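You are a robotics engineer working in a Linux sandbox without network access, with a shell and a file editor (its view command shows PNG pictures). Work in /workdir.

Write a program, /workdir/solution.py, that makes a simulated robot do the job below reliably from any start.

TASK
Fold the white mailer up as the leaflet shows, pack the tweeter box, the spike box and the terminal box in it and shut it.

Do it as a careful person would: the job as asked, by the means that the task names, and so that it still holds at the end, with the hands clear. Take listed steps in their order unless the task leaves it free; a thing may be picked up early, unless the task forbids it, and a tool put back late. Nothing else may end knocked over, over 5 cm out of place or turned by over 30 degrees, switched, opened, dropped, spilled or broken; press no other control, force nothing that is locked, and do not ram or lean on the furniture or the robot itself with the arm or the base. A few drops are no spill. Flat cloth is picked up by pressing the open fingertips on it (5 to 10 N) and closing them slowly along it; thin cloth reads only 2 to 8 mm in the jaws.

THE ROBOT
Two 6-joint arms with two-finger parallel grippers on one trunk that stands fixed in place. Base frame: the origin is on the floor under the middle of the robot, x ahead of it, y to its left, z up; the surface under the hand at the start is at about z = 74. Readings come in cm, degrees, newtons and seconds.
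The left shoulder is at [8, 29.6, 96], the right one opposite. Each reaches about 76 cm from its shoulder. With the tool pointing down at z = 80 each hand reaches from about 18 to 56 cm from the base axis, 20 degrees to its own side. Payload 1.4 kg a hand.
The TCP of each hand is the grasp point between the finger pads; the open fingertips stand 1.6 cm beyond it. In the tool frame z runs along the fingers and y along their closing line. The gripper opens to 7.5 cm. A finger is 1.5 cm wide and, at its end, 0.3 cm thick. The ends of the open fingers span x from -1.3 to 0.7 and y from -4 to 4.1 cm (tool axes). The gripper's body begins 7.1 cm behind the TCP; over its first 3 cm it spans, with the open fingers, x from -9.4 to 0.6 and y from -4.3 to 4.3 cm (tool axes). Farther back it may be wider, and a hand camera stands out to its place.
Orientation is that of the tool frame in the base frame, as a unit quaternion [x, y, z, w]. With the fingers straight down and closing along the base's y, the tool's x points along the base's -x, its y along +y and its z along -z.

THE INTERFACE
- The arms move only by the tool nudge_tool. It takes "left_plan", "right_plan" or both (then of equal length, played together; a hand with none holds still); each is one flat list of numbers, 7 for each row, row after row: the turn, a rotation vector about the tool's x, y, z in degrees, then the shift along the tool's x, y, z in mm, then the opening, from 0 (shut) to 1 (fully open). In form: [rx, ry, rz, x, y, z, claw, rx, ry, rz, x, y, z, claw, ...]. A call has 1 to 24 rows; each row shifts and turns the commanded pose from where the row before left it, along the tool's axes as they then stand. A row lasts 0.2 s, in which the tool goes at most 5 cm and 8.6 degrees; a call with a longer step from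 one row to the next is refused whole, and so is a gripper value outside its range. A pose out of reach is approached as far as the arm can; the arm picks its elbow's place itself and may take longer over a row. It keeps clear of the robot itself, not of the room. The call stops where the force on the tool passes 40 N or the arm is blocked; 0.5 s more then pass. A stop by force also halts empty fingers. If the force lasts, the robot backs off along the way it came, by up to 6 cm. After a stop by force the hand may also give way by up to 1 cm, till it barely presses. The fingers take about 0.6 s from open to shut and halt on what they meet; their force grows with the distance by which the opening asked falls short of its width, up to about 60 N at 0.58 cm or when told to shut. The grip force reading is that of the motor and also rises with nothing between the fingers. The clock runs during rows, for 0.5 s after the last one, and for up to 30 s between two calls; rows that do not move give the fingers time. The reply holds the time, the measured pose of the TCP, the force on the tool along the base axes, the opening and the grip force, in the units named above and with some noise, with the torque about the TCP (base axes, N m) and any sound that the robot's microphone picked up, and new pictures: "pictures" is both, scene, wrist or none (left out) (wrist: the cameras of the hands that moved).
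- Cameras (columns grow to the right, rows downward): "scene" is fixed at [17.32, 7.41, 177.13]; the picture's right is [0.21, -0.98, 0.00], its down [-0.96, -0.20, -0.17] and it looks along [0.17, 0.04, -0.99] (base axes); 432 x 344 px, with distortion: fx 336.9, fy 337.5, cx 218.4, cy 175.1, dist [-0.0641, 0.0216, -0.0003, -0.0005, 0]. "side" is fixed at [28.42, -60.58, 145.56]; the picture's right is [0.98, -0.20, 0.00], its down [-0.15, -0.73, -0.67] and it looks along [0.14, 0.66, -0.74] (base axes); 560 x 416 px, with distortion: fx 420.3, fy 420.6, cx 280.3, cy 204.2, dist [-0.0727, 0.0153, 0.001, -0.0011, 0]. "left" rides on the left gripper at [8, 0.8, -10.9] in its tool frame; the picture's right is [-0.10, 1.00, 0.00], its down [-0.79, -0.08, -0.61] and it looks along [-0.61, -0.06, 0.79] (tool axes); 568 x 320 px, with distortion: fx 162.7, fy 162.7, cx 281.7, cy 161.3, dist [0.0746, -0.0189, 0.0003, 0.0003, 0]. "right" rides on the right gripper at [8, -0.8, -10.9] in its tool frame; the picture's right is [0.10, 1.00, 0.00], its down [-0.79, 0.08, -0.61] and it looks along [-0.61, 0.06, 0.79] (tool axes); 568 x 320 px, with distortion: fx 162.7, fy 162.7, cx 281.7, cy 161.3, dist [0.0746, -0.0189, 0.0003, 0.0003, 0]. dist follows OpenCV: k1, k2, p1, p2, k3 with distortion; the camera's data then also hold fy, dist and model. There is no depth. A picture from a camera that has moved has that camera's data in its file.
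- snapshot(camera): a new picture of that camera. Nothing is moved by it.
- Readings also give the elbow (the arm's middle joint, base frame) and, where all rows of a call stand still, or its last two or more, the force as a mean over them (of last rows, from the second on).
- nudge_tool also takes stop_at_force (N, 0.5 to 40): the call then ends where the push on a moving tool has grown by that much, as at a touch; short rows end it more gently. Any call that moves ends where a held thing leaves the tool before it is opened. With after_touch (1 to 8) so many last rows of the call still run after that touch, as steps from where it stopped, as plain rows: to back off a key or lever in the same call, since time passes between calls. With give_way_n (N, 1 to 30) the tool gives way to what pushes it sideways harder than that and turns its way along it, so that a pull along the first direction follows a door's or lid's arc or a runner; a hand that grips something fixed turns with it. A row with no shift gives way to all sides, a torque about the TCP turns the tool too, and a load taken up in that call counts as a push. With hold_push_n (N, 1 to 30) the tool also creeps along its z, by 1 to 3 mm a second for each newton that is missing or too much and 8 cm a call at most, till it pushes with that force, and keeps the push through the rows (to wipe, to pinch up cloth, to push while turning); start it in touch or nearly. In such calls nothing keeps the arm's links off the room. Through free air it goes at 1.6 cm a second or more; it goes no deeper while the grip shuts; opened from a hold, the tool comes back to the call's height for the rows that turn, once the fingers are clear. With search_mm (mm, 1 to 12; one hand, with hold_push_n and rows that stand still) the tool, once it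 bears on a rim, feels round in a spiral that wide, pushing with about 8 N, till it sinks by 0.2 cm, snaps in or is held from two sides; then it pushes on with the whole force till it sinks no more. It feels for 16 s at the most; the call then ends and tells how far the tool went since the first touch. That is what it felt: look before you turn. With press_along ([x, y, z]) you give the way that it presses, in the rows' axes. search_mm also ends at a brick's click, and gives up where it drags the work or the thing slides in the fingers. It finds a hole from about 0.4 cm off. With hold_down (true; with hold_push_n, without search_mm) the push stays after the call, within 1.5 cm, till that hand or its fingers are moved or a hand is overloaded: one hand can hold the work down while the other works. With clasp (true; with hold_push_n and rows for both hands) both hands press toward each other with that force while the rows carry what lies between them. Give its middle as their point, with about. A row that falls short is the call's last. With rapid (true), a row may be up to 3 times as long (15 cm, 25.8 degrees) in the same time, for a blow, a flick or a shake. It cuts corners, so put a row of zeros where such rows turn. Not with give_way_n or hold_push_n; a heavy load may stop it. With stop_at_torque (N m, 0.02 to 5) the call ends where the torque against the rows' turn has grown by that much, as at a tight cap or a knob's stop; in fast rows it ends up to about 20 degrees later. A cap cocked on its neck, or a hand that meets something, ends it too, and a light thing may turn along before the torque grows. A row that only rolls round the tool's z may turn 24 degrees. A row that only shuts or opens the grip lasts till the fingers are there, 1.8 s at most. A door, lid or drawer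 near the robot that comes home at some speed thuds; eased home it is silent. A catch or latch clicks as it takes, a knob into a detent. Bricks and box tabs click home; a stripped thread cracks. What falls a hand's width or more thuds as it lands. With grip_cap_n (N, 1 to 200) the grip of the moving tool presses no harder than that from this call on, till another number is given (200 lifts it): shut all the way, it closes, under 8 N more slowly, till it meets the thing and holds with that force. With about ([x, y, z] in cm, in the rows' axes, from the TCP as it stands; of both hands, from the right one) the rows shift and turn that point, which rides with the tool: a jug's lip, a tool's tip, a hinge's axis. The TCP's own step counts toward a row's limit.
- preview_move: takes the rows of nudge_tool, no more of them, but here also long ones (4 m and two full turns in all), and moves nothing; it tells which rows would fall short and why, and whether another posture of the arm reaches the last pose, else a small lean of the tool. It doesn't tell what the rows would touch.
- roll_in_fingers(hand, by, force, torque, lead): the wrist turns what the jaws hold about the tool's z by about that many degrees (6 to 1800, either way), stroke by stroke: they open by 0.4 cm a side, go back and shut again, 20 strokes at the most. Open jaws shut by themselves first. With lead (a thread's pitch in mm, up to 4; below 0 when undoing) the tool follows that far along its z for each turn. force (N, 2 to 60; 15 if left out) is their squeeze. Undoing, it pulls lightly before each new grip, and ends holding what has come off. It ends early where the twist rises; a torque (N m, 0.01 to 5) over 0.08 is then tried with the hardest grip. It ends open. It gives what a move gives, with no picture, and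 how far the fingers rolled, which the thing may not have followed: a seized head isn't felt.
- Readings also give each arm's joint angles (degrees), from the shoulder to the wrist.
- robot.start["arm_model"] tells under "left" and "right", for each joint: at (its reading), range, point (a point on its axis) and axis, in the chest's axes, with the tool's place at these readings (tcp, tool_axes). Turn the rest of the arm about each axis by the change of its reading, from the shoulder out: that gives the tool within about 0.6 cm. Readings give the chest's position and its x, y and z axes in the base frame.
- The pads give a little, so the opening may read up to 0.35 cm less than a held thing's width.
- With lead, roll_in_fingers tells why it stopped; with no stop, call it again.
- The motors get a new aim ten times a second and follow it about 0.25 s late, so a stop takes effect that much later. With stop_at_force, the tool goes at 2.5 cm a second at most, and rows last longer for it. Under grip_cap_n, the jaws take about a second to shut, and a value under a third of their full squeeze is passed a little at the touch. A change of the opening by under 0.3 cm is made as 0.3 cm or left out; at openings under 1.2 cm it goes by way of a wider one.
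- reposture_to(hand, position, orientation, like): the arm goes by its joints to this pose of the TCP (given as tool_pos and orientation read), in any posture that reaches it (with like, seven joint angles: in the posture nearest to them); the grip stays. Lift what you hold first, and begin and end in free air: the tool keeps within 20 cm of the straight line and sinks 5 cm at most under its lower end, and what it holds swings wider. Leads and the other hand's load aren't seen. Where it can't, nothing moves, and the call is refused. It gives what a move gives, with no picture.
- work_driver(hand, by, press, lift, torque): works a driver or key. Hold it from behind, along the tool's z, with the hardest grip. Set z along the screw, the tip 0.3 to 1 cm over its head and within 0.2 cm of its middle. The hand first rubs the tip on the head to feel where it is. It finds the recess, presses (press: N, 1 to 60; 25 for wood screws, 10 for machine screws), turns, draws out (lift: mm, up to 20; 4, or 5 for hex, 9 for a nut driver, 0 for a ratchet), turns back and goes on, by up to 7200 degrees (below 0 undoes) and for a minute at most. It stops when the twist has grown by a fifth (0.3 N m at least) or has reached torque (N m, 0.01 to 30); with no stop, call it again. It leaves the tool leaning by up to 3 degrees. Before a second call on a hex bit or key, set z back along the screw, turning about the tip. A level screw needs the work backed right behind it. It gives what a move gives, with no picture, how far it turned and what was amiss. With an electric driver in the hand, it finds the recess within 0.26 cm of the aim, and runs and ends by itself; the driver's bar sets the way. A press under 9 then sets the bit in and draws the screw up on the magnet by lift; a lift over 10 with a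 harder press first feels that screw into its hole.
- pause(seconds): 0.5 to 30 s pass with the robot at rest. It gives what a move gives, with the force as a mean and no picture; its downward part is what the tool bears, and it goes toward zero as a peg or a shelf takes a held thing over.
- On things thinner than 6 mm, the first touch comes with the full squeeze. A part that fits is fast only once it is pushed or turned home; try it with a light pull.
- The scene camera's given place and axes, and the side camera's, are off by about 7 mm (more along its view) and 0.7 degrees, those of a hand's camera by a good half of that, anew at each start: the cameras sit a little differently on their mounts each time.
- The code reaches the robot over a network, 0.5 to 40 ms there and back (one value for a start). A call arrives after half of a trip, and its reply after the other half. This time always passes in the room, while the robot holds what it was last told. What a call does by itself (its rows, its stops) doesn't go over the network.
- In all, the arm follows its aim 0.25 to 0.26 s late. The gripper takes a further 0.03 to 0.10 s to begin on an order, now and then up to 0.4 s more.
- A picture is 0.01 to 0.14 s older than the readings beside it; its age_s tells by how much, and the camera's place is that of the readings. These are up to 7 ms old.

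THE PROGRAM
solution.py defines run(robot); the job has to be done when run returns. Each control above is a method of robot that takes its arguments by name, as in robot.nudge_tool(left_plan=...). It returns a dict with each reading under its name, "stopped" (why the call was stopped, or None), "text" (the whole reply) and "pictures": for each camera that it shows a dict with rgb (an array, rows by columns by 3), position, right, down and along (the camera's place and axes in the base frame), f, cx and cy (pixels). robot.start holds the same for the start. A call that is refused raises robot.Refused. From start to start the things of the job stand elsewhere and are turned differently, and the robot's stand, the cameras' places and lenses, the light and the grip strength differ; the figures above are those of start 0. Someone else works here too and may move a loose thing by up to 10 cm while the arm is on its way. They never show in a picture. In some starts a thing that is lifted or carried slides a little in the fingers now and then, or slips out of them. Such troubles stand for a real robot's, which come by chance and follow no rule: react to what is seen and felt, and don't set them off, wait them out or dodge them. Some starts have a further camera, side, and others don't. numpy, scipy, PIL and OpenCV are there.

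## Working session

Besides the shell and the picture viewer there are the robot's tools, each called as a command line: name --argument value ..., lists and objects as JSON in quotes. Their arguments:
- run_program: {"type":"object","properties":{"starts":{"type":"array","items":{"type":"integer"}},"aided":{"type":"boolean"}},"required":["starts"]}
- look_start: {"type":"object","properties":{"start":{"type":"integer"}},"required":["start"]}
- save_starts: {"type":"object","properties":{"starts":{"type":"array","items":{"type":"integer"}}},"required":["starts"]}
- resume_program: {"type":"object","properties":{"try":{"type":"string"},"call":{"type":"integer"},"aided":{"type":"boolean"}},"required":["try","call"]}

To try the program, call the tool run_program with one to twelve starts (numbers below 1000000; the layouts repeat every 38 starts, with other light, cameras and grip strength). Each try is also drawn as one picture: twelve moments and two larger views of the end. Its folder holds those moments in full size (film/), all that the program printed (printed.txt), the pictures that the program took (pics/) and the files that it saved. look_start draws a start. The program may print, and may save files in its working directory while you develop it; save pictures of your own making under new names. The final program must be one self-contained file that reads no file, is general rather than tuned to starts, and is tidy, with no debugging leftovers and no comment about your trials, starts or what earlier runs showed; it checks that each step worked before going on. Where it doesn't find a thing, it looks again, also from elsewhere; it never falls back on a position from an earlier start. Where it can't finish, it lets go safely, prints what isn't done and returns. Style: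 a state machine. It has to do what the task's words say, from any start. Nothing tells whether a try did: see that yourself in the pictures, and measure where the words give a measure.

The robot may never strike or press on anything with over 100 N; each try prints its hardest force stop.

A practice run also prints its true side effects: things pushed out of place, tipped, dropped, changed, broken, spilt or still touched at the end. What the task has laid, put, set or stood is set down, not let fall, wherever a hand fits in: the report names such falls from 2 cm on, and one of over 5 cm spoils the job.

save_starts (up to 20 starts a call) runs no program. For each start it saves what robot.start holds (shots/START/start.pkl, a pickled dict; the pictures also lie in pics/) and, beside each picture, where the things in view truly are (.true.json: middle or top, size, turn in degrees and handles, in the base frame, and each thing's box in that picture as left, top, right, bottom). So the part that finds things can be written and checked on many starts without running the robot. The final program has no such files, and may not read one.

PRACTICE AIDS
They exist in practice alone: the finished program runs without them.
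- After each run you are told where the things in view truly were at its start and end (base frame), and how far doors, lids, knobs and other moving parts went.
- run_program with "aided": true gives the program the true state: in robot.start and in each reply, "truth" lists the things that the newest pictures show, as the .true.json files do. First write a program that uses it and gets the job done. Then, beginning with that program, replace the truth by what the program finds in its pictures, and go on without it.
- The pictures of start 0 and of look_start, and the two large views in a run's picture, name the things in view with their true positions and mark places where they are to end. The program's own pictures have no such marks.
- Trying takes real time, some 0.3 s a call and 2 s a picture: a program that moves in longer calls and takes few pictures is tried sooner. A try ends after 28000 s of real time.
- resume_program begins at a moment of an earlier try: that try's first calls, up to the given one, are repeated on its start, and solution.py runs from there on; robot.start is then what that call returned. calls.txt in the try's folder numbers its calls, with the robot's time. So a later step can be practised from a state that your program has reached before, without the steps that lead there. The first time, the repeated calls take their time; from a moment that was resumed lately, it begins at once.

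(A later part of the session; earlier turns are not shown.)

```bash
cd /workdir && cat src/kin.py src/mailer.py
```

```text
import math
import re
import numpy as np
import cv2
from scipy.optimize import least_squares
from scipy.spatial.transform import Rotation as Rot

X, Y, Z = np.eye(3)
HANDS = ("left", "right")


def unit(v):
    v = np.asarray(v, float)
    return v / np.linalg.norm(v)


def turn(axis, degrees):
    """Rotation matrix about an axis."""
    return cv2.Rodrigues(unit(axis) * math.radians(degrees))[0]


def rotvec(R):
    return Rot.from_matrix(R).as_rotvec()


def frame(R=None, p=None):
    T = np.eye(4)
    if R is not None:
        T[:3, :3] = R
    if p is not None:
        T[:3, 3] = p
    return T


def inverse(T):
    return frame(T[:3, :3].T, -T[:3, :3].T @ T[:3, 3])


def apply(T, points):
    return np.asarray(points, float) @ T[:3, :3].T + T[:3, 3]


def hinge(point, axis, degrees):
    R = turn(axis, degrees)
    return frame(R, np.asarray(point, float) - R @ np.asarray(point, float))


def twist(x, about=(0, 0, 0)):
    """Small rigid motion: rotation vector x[:3] (radians) about a point, then shift x[3:]."""
    R = cv2.Rodrigues(np.array(x[:3], float))[0]
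    return frame(R, np.asarray(about, float) - R @ np.asarray(about, float) + x[3:6])


def blend(A, B, s):
    R = A[:3, :3] @ cv2.Rodrigues(rotvec(A[:3, :3].T @ B[:3, :3]) * s)[0]
    return frame(R, A[:3, 3] + s * (B[:3, 3] - A[:3, 3]))


def gap(A, B):
    """Distance (cm) and angle (degrees) between two poses."""
    cos = (np.trace(A[:3, :3].T @ B[:3, :3]) - 1) / 2
    return np.linalg.norm(A[:3, 3] - B[:3, 3]), math.degrees(math.acos(max(-1.0, min(1.0, cos))))


def aimed(z, x):
    """Tool orientation with the fingers along z and the camera's side toward x."""
    z = unit(z)
    x = unit(np.asarray(x, float) - z * (z @ np.asarray(x, float)))
    return np.column_stack([x, np.cross(z, x), z])


def wrap(degrees):
    return (degrees + 180.0) % 360.0 - 180.0


class Kinematics:
    """Forward and inverse kinematics of one arm, from the model that the robot gives."""
    USED = [0, 1, 3, 4, 5, 6]
    HAND = 13
    STIFFNESS = np.array([75.0, 75.0, 75.0, 11.0, 11.0, 11.0])

    def __init__(self, model, chest):
        self.at = np.array(model["at"], float)[self.USED]
        self.range = np.array(model["range"], float)[self.USED]
        self.points = apply(chest, np.array(model["point"])[self.USED])
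        self.axes = np.array([unit(a) for a in np.array(model["axis"])[self.USED] @ chest[:3, :3].T])
        tool = Rot.from_matrix(np.array(model["tool_axes"]).T).as_matrix()
        self.tool = chest @ frame(tool, model["tcp"])
        p, a = self.points, self.axes
        wrist = p[5] + a[5] * ((p[4] - p[5]) @ a[5])
        self.wrist_in_tool = apply(inverse(self.tool), wrist)
        out = np.cross(a[1], Z)
        self.heading = math.degrees(math.atan2(out[1], out[0]))
        self.shoulder_out = (p[1] - p[0]) @ out
        self.lengths, self.slopes = [], []
        for v in (p[2] - p[1], p[3] - p[2], wrist - p[3]):
            self.lengths.append(math.hypot(v @ out, v[2]))
            self.slopes.append(math.degrees(math.atan2(v[2], v @ out)))
        self.swing_sign = 1.0 if a[4] @ out > 0 else -1.0

    def links(self, q):
        """The motion of each link away from the model's own posture."""
        T, out = np.eye(4), []
        for point, axis, change in zip(self.points, self.axes, q - self.at):
            T = T @ hinge(point, axis, change)
            out.append(T)
        return out

    def forward(self, q):
        return self.links(q)[-1] @ self.tool

    def loaded(self, T, force, point):
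        """The command under which the soft joints let the tool rest at T while it pushes at a point with a force."""
        q = self.solve(T)[0]
        L = self.links(q)
        torque = [np.cross(link[:3, :3] @ axis, point - apply(link, at)) @ force / 100
                  for link, axis, at in zip(L, self.axes, self.points)]
        return self.forward(q + np.degrees(torque / self.STIFFNESS)) @ inverse(L[-1] @ self.tool) @ T

    def spheres(self, T):
        """Centres and radii of spheres that roughly fill the hand (the first HAND of them) and the arm."""
        L, p = self.links(self.solve(T)[0]), self.points
        wrist, swing = apply(T, self.wrist_in_tool), apply(L[3], p[4])
        shoulder, elbow, pitch = apply(L[0], p[1]), apply(L[1], p[2]), apply(L[2], p[3])
        parts = [(apply(T, [[0, 0, 0.6], [-1.2, 0, -1.6], [4, 0, -11.8]]), 1.0),
                 (apply(T, [[-2.4, 0, -4], [8.3, 0, -11.3]]), 2.4),
                 (apply(T, [[x, y, -7.2] for x in (-7.2, -4.4, -1.6) for y in (-2.2, 2.2)]), 2.3),
                 (apply(T, [[-4.4, 0, -10.5], [-4.4, 0, -13.5]]), 3.0),
                 (np.linspace(wrist, wrist + 1.45 * (swing - wrist), 3), 4.3), (np.linspace(pitch, swing, 3), 4.5),
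                 (np.linspace(elbow, pitch, 8), 3.3), (np.linspace(shoulder, elbow, 7), 4.7)]
        return np.vstack([c for c, _ in parts]), np.concatenate([[r] * len(c) for c, r in parts])

    def eased(self, T, margin=3.0):
        """The pose turned about its point by as little as keeps the wrist's joints off their limits."""
        place, x = T[:3, 3] + T[:3, 2], T[:3, 0]
        for _ in range(8):
            q = self.solve(T)[0]
            held = np.r_[q[:3], np.clip(q, self.range[:, 0] + margin, self.range[:, 1] - margin)[3:]]
            if np.abs(held - q).max() < 0.3:
                break
            R = (self.forward(held) @ inverse(self.forward(q)) @ T)[:3, :3]
            R = aimed(R[:, 2], x) if held[5] == q[5] else R
            T, x = frame(R, place - R[:, 2]), R[:, 0]
        return T

    def solve(self, T):
        """Joint angles for a tool pose and their least margin to a limit (degrees; below 0 out of reach)."""
        wrist = apply(T, self.wrist_in_tool)
        d = wrist - self.points[0]
        heading = math.atan2(d[1], d[0])
        out = np.array([math.cos(heading), math.sin(heading), 0.0])
        side = np.array([-out[1], out[0], 0.0])
        z = T[:3, 2]
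        slope = math.atan2(z[2], z @ out)
        if slope > math.pi / 2:
            slope -= 2 * math.pi
        a, b, c = self.lengths
        r = d @ out - self.shoulder_out - c * math.cos(slope)
        h = wrist[2] - self.points[1][2] - c * math.sin(slope)
        reach = math.hypot(r, h)
        short = max(reach - (a + b), 0.0)
        reach = min(max(reach, 3.0), a + b)
        base = math.atan2(h, r)
        upper = base + math.acos(min(1.0, (a * a + reach * reach - b * b) / (2 * a * reach)))
        fore = base - math.acos(min(1.0, (b * b + reach * reach - a * a) / (2 * b * reach)))
        d1, d2, d3 = (s0 - math.degrees(s) for s0, s in zip(self.slopes, (upper, fore, slope)))
        q = self.at.copy()
        q[0] += wrap(math.degrees(heading) - self.heading) * self.axes[0][2]
        q[1:4] += d1, d2 - d1, d3 - d2
        q[4] = 90.0 + self.swing_sign * math.degrees(math.asin(max(-1.0, min(1.0, z @ side))))
        swing_axis = np.cross(out * math.cos(slope) + Z * math.sin(slope), side)
        q[5] = math.degrees(math.atan2(-swing_axis @ T[:3, 1], -swing_axis @ T[:3, 0])) * self.swing_sign
        margin = min((q - self.range[:, 0]).min(), (self.range[:, 1] - q).min())
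        return q, margin - 5 * short


CARD = 0.3
SIDES = {"left": -1, "right": 1}


def blank_panels():
    """The flat blank, in cm about the middle of its base, y toward the lid: parent, hinge point, way out, outline."""
    def across(half, y0, y1):
        return [(-half, y0), (half, y0), (half, y1), (-half, y1)]

    tuck = [(8.7, 24.66), (8.7, 29.0), (8.45, 30.05), (7.5, 31.03), (6.4, 31.3)]
    panels = {
        "base": (None, None, None, across(10.33, -5.9, 5.9)),
        "front": ("base", (0, -5.9), -Y, across(9.99, -13.15, -5.9)),
        "back": ("base", (0, 5.9), Y, across(9.99, 5.9, 13.22)),
        "lid": ("back", (0, 13.22), Y, across(9.22, 13.22, 24.66)),
        "tuck": ("lid", (0, 24.66), Y, tuck + [(-x, y) for x, y in tuck[::-1]]),
    }
    ear = [(9.99, 6.15), (15.35, 6.15), (15.35, 11.35), (12.8, 12.8), (9.99, 12.95)]
    right = {
        "front ear": ("front", (9.99, -9.6), [(x, -y) for x, y in ear[::-1]]),
        "back ear": ("back", (9.99, 9.6), ear),
        "outer": ("base", (10.33, 0), [(10.33, -6.02), (17.63, -6.02), (17.63, 6.02), (10.33, 6.02)]),
        "top": ("outer", (17.63, 0), [(17.63, -6.02), (18.31, -5.6), (18.31, 5.6), (17.63, 6.02)]),
        "inner": ("top", (18.31, 0), [(18.31, -5.6), (25.3, -5.3), (25.3, 5.3), (18.31, 5.6)]),
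        "wing": ("lid", (9.22, 18.8), [(9.22, 13.5), (10.9, 13.96), (12.2, 14.6), (13.55, 15.8), (15.5, 18.3),
                                      (15.5, 21.7), (9.22, 23.95)]),
    }
    for side, s in SIDES.items():
        for name, (parent, (px, py), outline) in right.items():
            parent = f"{side} {parent}" if parent in right else parent
            panels[f"{side} {name}"] = (parent, (s * px, py), s * X, [(s * x, y) for x, y in outline[::s]])
    return panels


PANELS = blank_panels()
OUTLINES = {name: np.array([(x, y, CARD / 2) for x, y in panel[3]]) for name, panel in PANELS.items()}
CORNERS = np.vstack(list(OUTLINES.values()))


def panel_frames(folds):
    """For fold angles (degrees, 0 flat), the motion that takes each panel from the flat blank to its place."""
    frames = {}
    for name, (parent, point, out, _) in PANELS.items():
        if parent is None:
            frames[name] = np.eye(4)
        elif folds.get(name):
            frames[name] = frames[parent] @ hinge((*point, CARD / 2), np.cross(out, Z), folds[name])
        else:
            frames[name] = frames[parent]
    return frames


def depth_inside(outline, points):
    """How far points lie inside a convex outline (below 0 outside)."""
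    a = outline[:, :2]
    edge = np.roll(a, -1, 0) - a
    inward = np.c_[-edge[:, 1], edge[:, 0]] / np.linalg.norm(edge, axis=1)[:, None]
    return (np.asarray(points)[..., :2] @ inward.T - (a * inward).sum(1)).min(-1)
```

```bash
cd /workdir && cat src/rig.py exp/dev.py exp/lib.py
```

```text
JAWS = 7.5
TIP = 1.6


class Trouble(Exception):
    """A step that did not work."""


def tip_at(point, R, corner=(0.0, 0.0)):
    """Tool pose that puts a point of the fingers' end (x, y in the tool) at a place."""
    return frame(R, np.asarray(point, float) - R @ [corner[0], corner[1], TIP])


def standing(point, R):
    """Tool pose in which the shut fingers stand on a level surface at a place."""
    return tip_at(point, R, (0.6 if R[2, 0] < -0.02 else -0.8 if R[2, 0] > 0.02 else 0.0,
                             -0.3 * np.clip(R[2, 1] / 0.02, -1, 1)))


def shifted(T, x=0.0, y=0.0, z=0.0):
    return frame(T[:3, :3], T[:3, 3] + [x, y, z])


def leaning(toward, degrees):
    """Direction of fingers that point down and, by so many degrees, toward a level direction."""
    return unit(toward) * math.sin(math.radians(degrees)) - Z * math.cos(math.radians(degrees))


class Arm:
    def __init__(self, name, start, chest):
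        self.name = name
        self.kin = Kinematics(start["arm_model"][name], chest)
        self.errors = ArmErrors(self.kin)
        self.note(start)
        self.aim = self.reading
        self.claw = min(1.0, self.opening / JAWS)

    def note(self, reply):
        if self.name + "_tool_pos" in reply:
            self.reading = frame(Rot.from_quat(reply[self.name + "_orientation"]).as_matrix(), reply[self.name + "_tool_pos"])
            self.force = np.array(reply[self.name + "_force"], float)
            self.opening = reply[self.name + "_opening"]

    def margin(self, T):
        return self.kin.solve(T)[1]

    def body_clearance(self, T):
        """How far hand and wrist keep from the robot's plate and from the arm's own foot."""
        centres, radii = (a[:self.kin.HAND + 6] for a in self.kin.spheres(T))
        foot = self.kin.points[0]
        plate = np.maximum(centres[:, 0] - foot[0] - 10.0, centres[:, 2] - foot[2] + 5.0)
        return (np.minimum(plate, np.linalg.norm((centres - foot)[:, :2], axis=1) - 7.0) - radii).min()

    def outward(self, point):
        """The level direction from the arm's foot to a place."""
        return unit((np.asarray(point, float) - self.kin.points[0]) * [1, 1, 0])


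class Rig:
    """Moves the arms. Poses are true ones, given in the frame `self.work`; a number in a way sets the opening (cm)."""
    ROWS = 24

    def __init__(self, robot):
        self.robot = robot
        chest = frame(np.array(robot.start["chest axes"], float).T, robot.start["chest position"])
        self.arms = {hand: Arm(hand, robot.start, chest) for hand in HANDS}
        self.work = np.eye(4)

    def call(self, control, **arguments):
        reply = getattr(self.robot, control)(**arguments)
        for arm in self.arms.values():
            arm.note(reply)
        return reply

    def pose(self, hand):
        arm = self.arms[hand]
        return inverse(self.work) @ arm.errors.true(arm.reading)

    def aim(self, hand):
        arm = self.arms[hand]
        return inverse(self.work) @ arm.errors.true(arm.aim)

    def tip(self, hand):
        return apply(self.pose(hand), [0, 0, TIP])

    def force(self, hand):
        return self.work[:3, :3].T @ self.arms[hand].force

    def as_read(self, hand, T):
        return self.arms[hand].errors.read(self.work @ T)

    def pushing(self, hand, T, force, corner=(0.0, 0.0)):
        """The aim that makes the fingers' end, or another point of the tool, push with a force (N) at T."""
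        T = self.work @ T
        aim = self.arms[hand].kin.loaded(T, self.work[:3, :3] @ force, apply(T, [*corner, TIP][:3]))
        return inverse(self.work) @ aim

    def arms_gap(self, left, right):
        (a, ra), (b, rb) = (self.arms[hand].kin.spheres(self.work @ T) for hand, T in zip(HANDS, (left, right)))
        return (np.linalg.norm(a[:, None] - b, axis=2) - ra[:, None] - rb).min()

    def rows(self, hand, way, step, swing):
        """Cuts a way into rows of aim and claw. A pair of pose and opening changes both together."""
        arm = self.arms[hand]
        T, claw, out = arm.aim, arm.claw, []
        for item in way if isinstance(way, list) else [way]:
            goal, opening = item if isinstance(item, tuple) else (item, None) if np.ndim(item) else (None, item)
            T1 = T if goal is None else arm.kin.eased(self.as_read(hand, goal))
            claw1 = claw if opening is None else min(1.0, max(0.0, opening / JAWS))
            distance, angle = gap(T, T1)
            n = max(1, math.ceil(distance / step), math.ceil(angle / swing))
            late = goal is not None
            out += [(blend(T, T1, k / n), claw + (claw1 - claw) * (k - late) / n) for k in range(1, n + 1)]
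            T, claw = T1, claw1
        return out if out[-1][1] == claw else out + [(T, claw)]

    def send(self, plans, options):
        """One call with as many of the rows as fit in; gives the reply and how many of them are done."""
        numbers, owners = {hand: [] for hand in plans}, []
        for k, goals in enumerate(zip(*plans.values())):
            starts = [self.arms[hand].aim for hand in plans]
            gaps = [gap(A, T) for A, (T, _) in zip(starts, goals)]
            n = max(max(1, math.ceil(distance / 4.9), math.ceil(angle / 8.5)) for distance, angle in gaps)
            if owners and len(owners) + n > self.ROWS:
                break
            owners += [k] * n
            for hand, A, (T, claw) in zip(plans, starts, goals):
                arm = self.arms[hand]
                for i in range(1, n + 1):
                    D = inverse(arm.aim) @ blend(A, T, i / n)
                    numbers[hand] += [float(v) for v in (*np.degrees(rotvec(D[:3, :3])), *(10 * D[:3, 3]), claw)]
                    arm.aim, arm.claw = blend(A, T, i / n), claw
        reply = self.call("nudge_tool", **{hand + "_plan": plan for hand, plan in numbers.items()}, **options)
        if not reply["stopped"]:
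            return reply, owners[-1] + 1
        for arm in self.arms.values():
            arm.aim = arm.reading
        row = re.search(r"stopped in row (\d+)", reply["text"])
        return reply, owners[int(row.group(1)) - 1 if row else -1]

    def play(self, plans, carrying=False, **options):
        """Plays rows. Card that slides out from between the fingers ends a call; the rest is then taken up again."""
        count = max(len(plan) for plan in plans.values())
        plans = {hand: plan + plan[-1:] * (count - len(plan)) for hand, plan in plans.items()}
        resting = {hand: (arm.aim, arm.claw) for hand, arm in self.arms.items() if hand not in plans}
        slips = 0
        while count:
            reply, done = self.send(plans, options)
            count -= done
            plans = {hand: plan[done:] for hand, plan in plans.items()}
            if reply["stopped"]:
                slips += 1
                if carrying or slips > 4 or "held thing left" not in reply["stopped"]:
                    break
                plans.update({hand: [row] * count for hand, row in resting.items()})
        return reply

    def move(self, ways, step=3.0, swing=7.0, **options):
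        return self.play({hand: self.rows(hand, way, step, swing) for hand, way in ways.items()}, **options)

    def swing_rows(self, hand, goals, opening):
        """Rows through free air that go evenly in the joints from pose to pose."""
        arm = self.arms[hand]
        T, fine = arm.aim, []
        for goal in goals:
            T1 = arm.kin.eased(self.as_read(hand, goal))
            q0, q1 = arm.kin.solve(T)[0], arm.kin.solve(T1)[0]
            rest0, rest1 = inverse(arm.kin.forward(q0)) @ T, inverse(arm.kin.forward(q1)) @ T1
            n = max(2, math.ceil(np.abs(q1 - q0).max() / 1.5))
            for k in range(1, n + 1):
                P = arm.kin.forward(q0 + (q1 - q0) * k / n) @ blend(rest0, rest1, k / n)
                P[2, 3] = max(P[2, 3], T[2, 3] + (T1[2, 3] - T[2, 3]) * k / n - 0.5)
                fine.append(P)
            T = T1
        poses, last = [], arm.aim
        for P, following in zip(fine, fine[1:]):
            distance, angle = gap(last, following)
            if distance > 4.2 or angle > 8.4:
                poses.append(P)
                last = P
        claw = arm.claw if opening is None else min(1.0, opening / JAWS)
        return [(P, claw) for P in poses + [T]]

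    def travel(self, goals, opening=None):
        """Takes the hands through free air by way of the given poses."""
        for hand in goals:
            arm = self.arms[hand]
            if gap(arm.aim, arm.reading)[0] > 1.2:
                arm.aim = frame(arm.aim[:3, :3], arm.reading[:3, 3])
        reply = self.play({hand: self.swing_rows(hand, way if isinstance(way, list) else [way], opening)
                           for hand, way in goals.items()})
        if reply["stopped"]:
            raise Trouble("an arm met something on its way")
        return reply

    def settle(self, hand, T, tries=2, within=0.1, axes=(1, 1, 1)):
        """Makes up for what the soft arm falls short of a place."""
        for _ in range(tries):
            miss = (T[:3, 3] - self.pose(hand)[:3, 3]) * axes
            if np.linalg.norm(miss) < within:
                break
            self.move({hand: shifted(self.aim(hand), *miss)})

    def touch(self, hand, depth, force=4.0):
        """Lowers a hand till it meets something; tells whether it did."""
        reply = self.move({hand: shifted(self.aim(hand), z=-depth)}, step=0.2, stop_at_force=force)
        return bool(reply["stopped"])

    def hold_down(self, hand, force):
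        down = self.pose(hand)[:3, :3].T @ -Z
        arm = self.arms[hand]
        self.play({hand: [(arm.aim, arm.claw)] * 8}, hold_push_n=force, hold_down=True, press_along=[float(v) for v in down])


import pickle, os, sys, re, json
np.set_printoptions(precision=2, suppress=True, linewidth=170)
SHORT = lambda n: n[13:].replace(' wall top', ' top').replace('lid wing', 'wing').replace(' wall', '').replace(' flap', '')
class DevRig(Rig):
    n = 0; truth = (); t = 0
    def call(s, control, **a):
        r = Rig.call(s, control, **a); s.n += 1; s.t = r.get('time_s', s.t)
        if r.get('truth'): s.truth = r['truth']
        if not MOCK and 'left_torque' in r:
            with open('log.pkl', 'ab') as f: pickle.dump(dict(n=s.n, work=s.work, claws={h: A.claw for h, A in s.arms.items()}, control=control, opts={k: v for k, v in a.items() if not k.endswith('_plan')}, stopped=r['stopped'], **{h: (A.aim, A.reading, A.force, np.array(r[h + '_torque']), h + '_plan' in a) for h, A in s.arms.items()}), f)
        for l in r['text'].split('\n'):
            if (not re.match(r"(time_s|stops so|chest|(left|right)(_| joints allow))", l) or "click" in l) and 'as much as was asked' not in l and control == 'nudge_tool': print('  >>%d' % s.n, l[:200])
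        return r
    def play(s, plans, **o):
        for h, p in plans.items():
            m = min((s.arms[h].margin(T), k) for k, (T, g) in enumerate(p))
            if m[0] < 0: print('  !! margin', h, m, s.arms[h].kin.solve(p[m[1]][0])[0]); assert m[0] > -3
        if MOCK:
            n = max(len(p) for p in plans.values()); W = inverse(s.work)
            P = {h: [plans[h][min(k, len(plans[h]) - 1)][0] if h in plans else s.arms[h].aim for k in range(n)] for h in HANDS}
            m = min(s.arms_gap(W @ a, W @ b) for a, b in zip(P['left'], P['right']))
            if m < .5: print('  !! arms gap %.1f' % m, 'call', s.n + 1)
            for h in plans:
                m = min(s.arms[h].body_clearance(T) for T in P[h])
                if m < .5: print('  !! body %.1f' % m, h, 'call', s.n + 1)
        return Rig.play(s, plans, **o)
    def __getstate__(s): return {k: v for k, v in s.__dict__.items() if k != 'robot'}
    def show(s, tag, h): print(' ', tag, h[0], 'tip', s.tip(h), 'aim', apply(s.aim(h), [0, 0, TIP]), 'F', s.force(h).round(1), 'g', s.arms[h].opening)
    def see(s, tag='', cam='scene', relocate=False):
        r = s.call('snapshot', camera=cam); T = {SHORT(t['name']): t for t in s.truth if t['name'].startswith('white mailer')}
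        old = getattr(s, 'shown', {}); s.folds = {n: t['now'] for n, t in T.items() if 'now' in t}; new = {n: a for n, a in s.folds.items() if abs(a - old.get(n, 0)) > .9}; s.shown = {**old, **new}
        M = truth_pose(T); D = inverse(s.work) @ M
        print('#%d t=%.0f %s' % (s.n, s.t, tag), ' '.join('%s=%.0f' % (n.replace('left ', 'L').replace('right ', 'R').replace(' ear', 'E'), a) for n, a in sorted(new.items())), 'd', D[:2, 3].round(1), '%.0f' % math.degrees(math.atan2(D[1, 0], D[0, 0])), 'tilt %s' % T['']['tilt'] if T[''].get('tilt') else '')
        if relocate and not (MOCK and s.n > 1): s.work = M
        return s.folds
def truth_pose(T):
    A = [(0, 0)]; B = [T['']['centre'][:2]]
    for n in ('front', 'back', 'left outer', 'right outer'):
        if n in T: A.append(PANELS[n][1]); B.append(T[n]['pivot'][:2])
    A = np.array(A, float); B = np.array(B); a = A - A.mean(0); c = B - B.mean(0)
    th = np.degrees(np.arctan2((a[:, 0] * c[:, 1] - a[:, 1] * c[:, 0]).sum(), (a * c).sum())) if len(A) > 2 else T['']['yaw']
    R = turn(Z, th); return frame(R, np.r_[B.mean(0) - R[:2, :2] @ A.mean(0), 74])
def dev_rig(robot, st=28, name=None):
    if name:
        g = DevRig.__new__(DevRig); d = pickle.load(open(f'/workdir/tmp/ck_{name}.pkl', 'rb')); arms = d.pop('arms'); g.__dict__.update(d)
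        s0 = pickle.load(open(f'/workdir/shots/{st}/start.pkl', 'rb')); g.robot = robot; g.arms = {}
        for h in HANDS:
            g.arms[h] = Arm(h, s0, frame(None, [0, 0, 96])); x, rest = arms[h]; g.arms[h].errors.x = x; g.arms[h].__dict__.update(rest)
            if MOCK: robot.T[h] = g.arms[h].aim.copy(); robot.r.pop(h + '_tool_pos', 0)
        return g
    g = DevRig(robot)
    for h, x in pickle.load(open(f'/workdir/tmp/x{st}.pkl', 'rb')).items(): g.arms[h].errors.x = x
    return g
def checkpoint(g, name):
    d = g.__getstate__(); d['arms'] = {h: (a.errors.x, {k: v for k, v in a.__dict__.items() if k not in ('kin', 'errors')}) for h, a in g.arms.items()}
    pickle.dump(d, open(f'ck_{name}.pkl', 'wb')); print('CHECKPOINT', name, 'call', g.n)
def cs(a): return math.cos(math.radians(a)), math.sin(math.radians(a))
MOCK = 'mock' in sys.argv[0]
def resume_rig(robot, run, n, st=28):
    import glob
    g = dev_rig(robot, st, 'A'); f = open(glob.glob(f'/workdir/runs/{run}*/log.pkl')[0], 'rb')
    while True:
        try: e = pickle.load(f)
        except EOFError: break
        if e['n'] > n: break
        d = e
    g.n = n; g.work = d.get('work', g.work)
    for h, A in g.arms.items():
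        A.aim, A.reading, A.force = d[h][:3]
        if d['stopped']: A.aim = A.reading
        if not MOCK: A.note(robot.start)
        A.claw = d['claws'][h] if 'claws' in d else min(1, A.opening / JAWS)
        if MOCK: robot.T[h] = A.aim.copy()
    return g
def panel_gap(folds, centres, radii):
    out = {}
    for n, F in panel_frames(folds).items():
        p = apply(inverse(F), centres); d = np.hypot(np.maximum(0, -depth_inside(OUTLINES[n], p)), p[:, 2] - CARD / 2) - radii - CARD / 2
        out[n] = (d.min(), int(d.argmin()))
    return out
def check(g, tag, folds, hands=HANDS, T=None):
    if not MOCK: return
    for h in hands:
        c, r = g.arms[h].kin.spheres(g.work @ (g.aim(h) if T is None else T)); c = apply(inverse(g.work), c); r = r.copy(); r[:2] = -9
        bad = {n: '%.1f@%d' % v for n, v in panel_gap(folds, c, r).items() if v[0] < .3}
        if bad: print('  !! touch', tag, h, bad)
def hand_points(w, hand):
    P, tag = [], []
    for d in np.arange(0, 7.2, .7):
        for x in np.linspace(np.interp(d, [0, 5.3, 7.1], [-.8, -6, -8.3]), .5, 2 + int(d)):
            for t in (0, .5, 1):
                for sg in (-1, 1): P.append((x, sg * (w / 2 + t * min(.3 + .6 * d, 2.6)), TIP - d)); tag.append('tip' if d < 1.5 else 'finger')
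    def box(name, *r):
        for p in np.stack(np.meshgrid(*[np.linspace(a, b, int((b - a) / 1.1) + 2) for a, b in r]), -1).reshape(-1, 3): P.append(p); tag.append(name)
    cy = .8 if hand == 'left' else -.8
    box('plate', (-9.4, .6), (-4.5, 4.5), (-8.5, -6.5)); box('body', (-7.4, -1.4), (-3, 3), (-15, -9)); box('cam', (6.3, 10.3), (cy - 2.1, cy + 2.1), (-13.5, -9.8)); box('stalk', (-1, 6), (cy - .5, cy + .5), (-12.3, -11.3))
    return np.array(P, float), np.array(tag)
NOFF = MOCK and len(sys.argv) > 2
if NOFF: DevRig.pushing = lambda s, h, T, *a, **k: T
DevRig.folds_now = {}; DevRig.skip = ()
def expect(g, skip=(), **folds):
    g.folds_now = {**g.folds_now, **{k.replace('_', ' '): v for k, v in folds.items()}}; g.skip = skip
def scan(g, plans):
    F = panel_frames(g.folds_now); bad = {}
    for h, plan in plans.items():
        for k, (A, claw) in enumerate(plan):
            T = inverse(g.work) @ g.arms[h].errors.true(A); P, tag = hand_points(claw * JAWS, h); c, r = g.arms[h].kin.spheres(g.work @ T); c = apply(inverse(g.work), c[13:]); r = r[13:]
            P = np.vstack([apply(T, P), c]); tag = np.r_[tag, ['arm'] * len(c)]; rad = np.r_[np.zeros(len(P) - len(c)), r]; m = tag != 'tip'; P, tag, rad = P[m], tag[m], rad[m]
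            for n in list(F) + ['table']:
                if any(w in n for w in g.skip): continue
                if n == 'table': d = P[:, 2] - rad
                else: p = apply(inverse(F[n]), P); d = np.hypot(np.maximum(0, -depth_inside(OUTLINES[n], p)), p[:, 2] - CARD / 2) - rad - CARD / 2
                i = d.argmin()
                if d[i] < (.6 if n != 'base' and n != 'table' else .3) and d[i] < bad.get((h, n), (9,))[0]: bad[h, n] = (d[i], tag[i], k)
    if bad: print('  !! near call', g.n + 1, '; '.join('%s %s-%s %.1f row %d' % (h[0], v[1], n, v[0], v[2]) for (h, n), v in bad.items()))
_play = DevRig.play
def _scan_play(s, plans, **o):
    if NOFF: scan(s, plans)
    return _play(s, plans, **o)
DevRig.play = _scan_play
def outward(g, hand, point): return g.work[:3, :3].T @ g.arms[hand].outward(apply(g.work, [point[0], point[1], 0]))
def hold(g, hand, point, force=22, R=None, side=(0, 0, 0)):
    out = outward(g, hand, point)
    T = standing([*point, CARD], aimed(leaning(out, 11), -out) if R is None else R)
    g.travel({hand: shifted(T, z=4)}, 0)
    g.move({hand: shifted(T, z=.8)}, step=1.5); g.settle(hand, shifted(T, z=.8), 1, .3)
    miss = g.aim(hand)[:3, 3] - g.pose(hand)[:3, 3]
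    g.move({hand: [shifted(T, *miss * [1, 1, 0]), shifted(g.pushing(hand, T, -Z * force + side), *miss * [1, 1, 0])]}, step=.6); g.show('hold', hand)
def lift_off(g, hand, dz=6):
    P = g.pose(hand); g.move({hand: [P, shifted(P, z=dz)]}, step=2)
class Crease:
    def __init__(s, point, out, length): s.point = np.array([*point, CARD / 2]); s.out = np.array(out, float); s.length = length
    def along(s, a): return s.out * cs(a)[0] + Z * cs(a)[1]
    def ahead(s, a): return -s.out * cs(a)[1] + Z * cs(a)[0]
    def at(s, a, r, off=0): return s.point + s.along(a) * r + s.ahead(a) * off
def angle_of(c, p):
    v = p - c.point; return math.degrees(math.atan2(v[2], v @ c.out)), math.hypot(v[2], v @ c.out)
def pry(g, hand, c, x, press, lift, top, tilt=13, give=0, w=7.5, da=5, debug=False):
    R = lambda a: aimed(leaning(-c.out, tilt - give * a), x); corner = (0, np.sign(R(0)[:, 1] @ c.out) * w / 2)
    P = lambda a, more=0: tip_at(c.at(a, c.length + more, -.1), R(a), corner)
    g.travel({hand: shifted(P(0, 1.2), z=4)}, w)
    g.move({hand: shifted(P(0, 1.2), z=1)}, step=1.5); g.settle(hand, shifted(P(0, 1.2), z=1), 1, .2)
    miss = g.aim(hand)[:3, 3] - g.pose(hand)[:3, 3]; miss[2] = min(0, miss[2])
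    g.move({hand: [shifted(P(0, 1.2), *miss - Z * .5), shifted(g.pushing(hand, P(0, -.5), -c.out * max(press, 7) - Z * 2, corner), *miss)]}, step=.5)
    off = apply(g.pose(hand), [*corner, TIP]) - c.at(0, c.length, -.1)
    if MOCK: off *= 0
    print('  in', off, g.force(hand))
    way = [shifted(g.pushing(hand, P(a), -c.along(a) * press + c.ahead(a) * (min(1.2, a - 2) + lift * min(1, a / 16)), corner), *off) for a in np.arange(0, top + 1, da)]
    for W in way if debug else [way]:
        g.move({hand: W}, step=.7)
        a, r = angle_of(c, apply(g.pose(hand), [*corner, TIP]) - off)
        if debug: g.see('angle %.1f r %.2f %s' % (a, r, g.force(hand)), cam=hand)
    print('  pried %.1f r %.2f' % (a, r), g.force(hand))
    return off[2], a
def rolled(g, h, T, limit=114):
    q = g.arms[h].kin.solve(g.as_read(h, T))[0][5]; more = q - np.clip(q, -limit, limit)
    if not more: return T
    A, B = (T @ hinge([0, 0, TIP], Z, k * more) for k in (1, -1))
    return min(A, B, key=lambda T: abs(g.arms[h].kin.solve(g.as_read(h, T))[0][5]))
```

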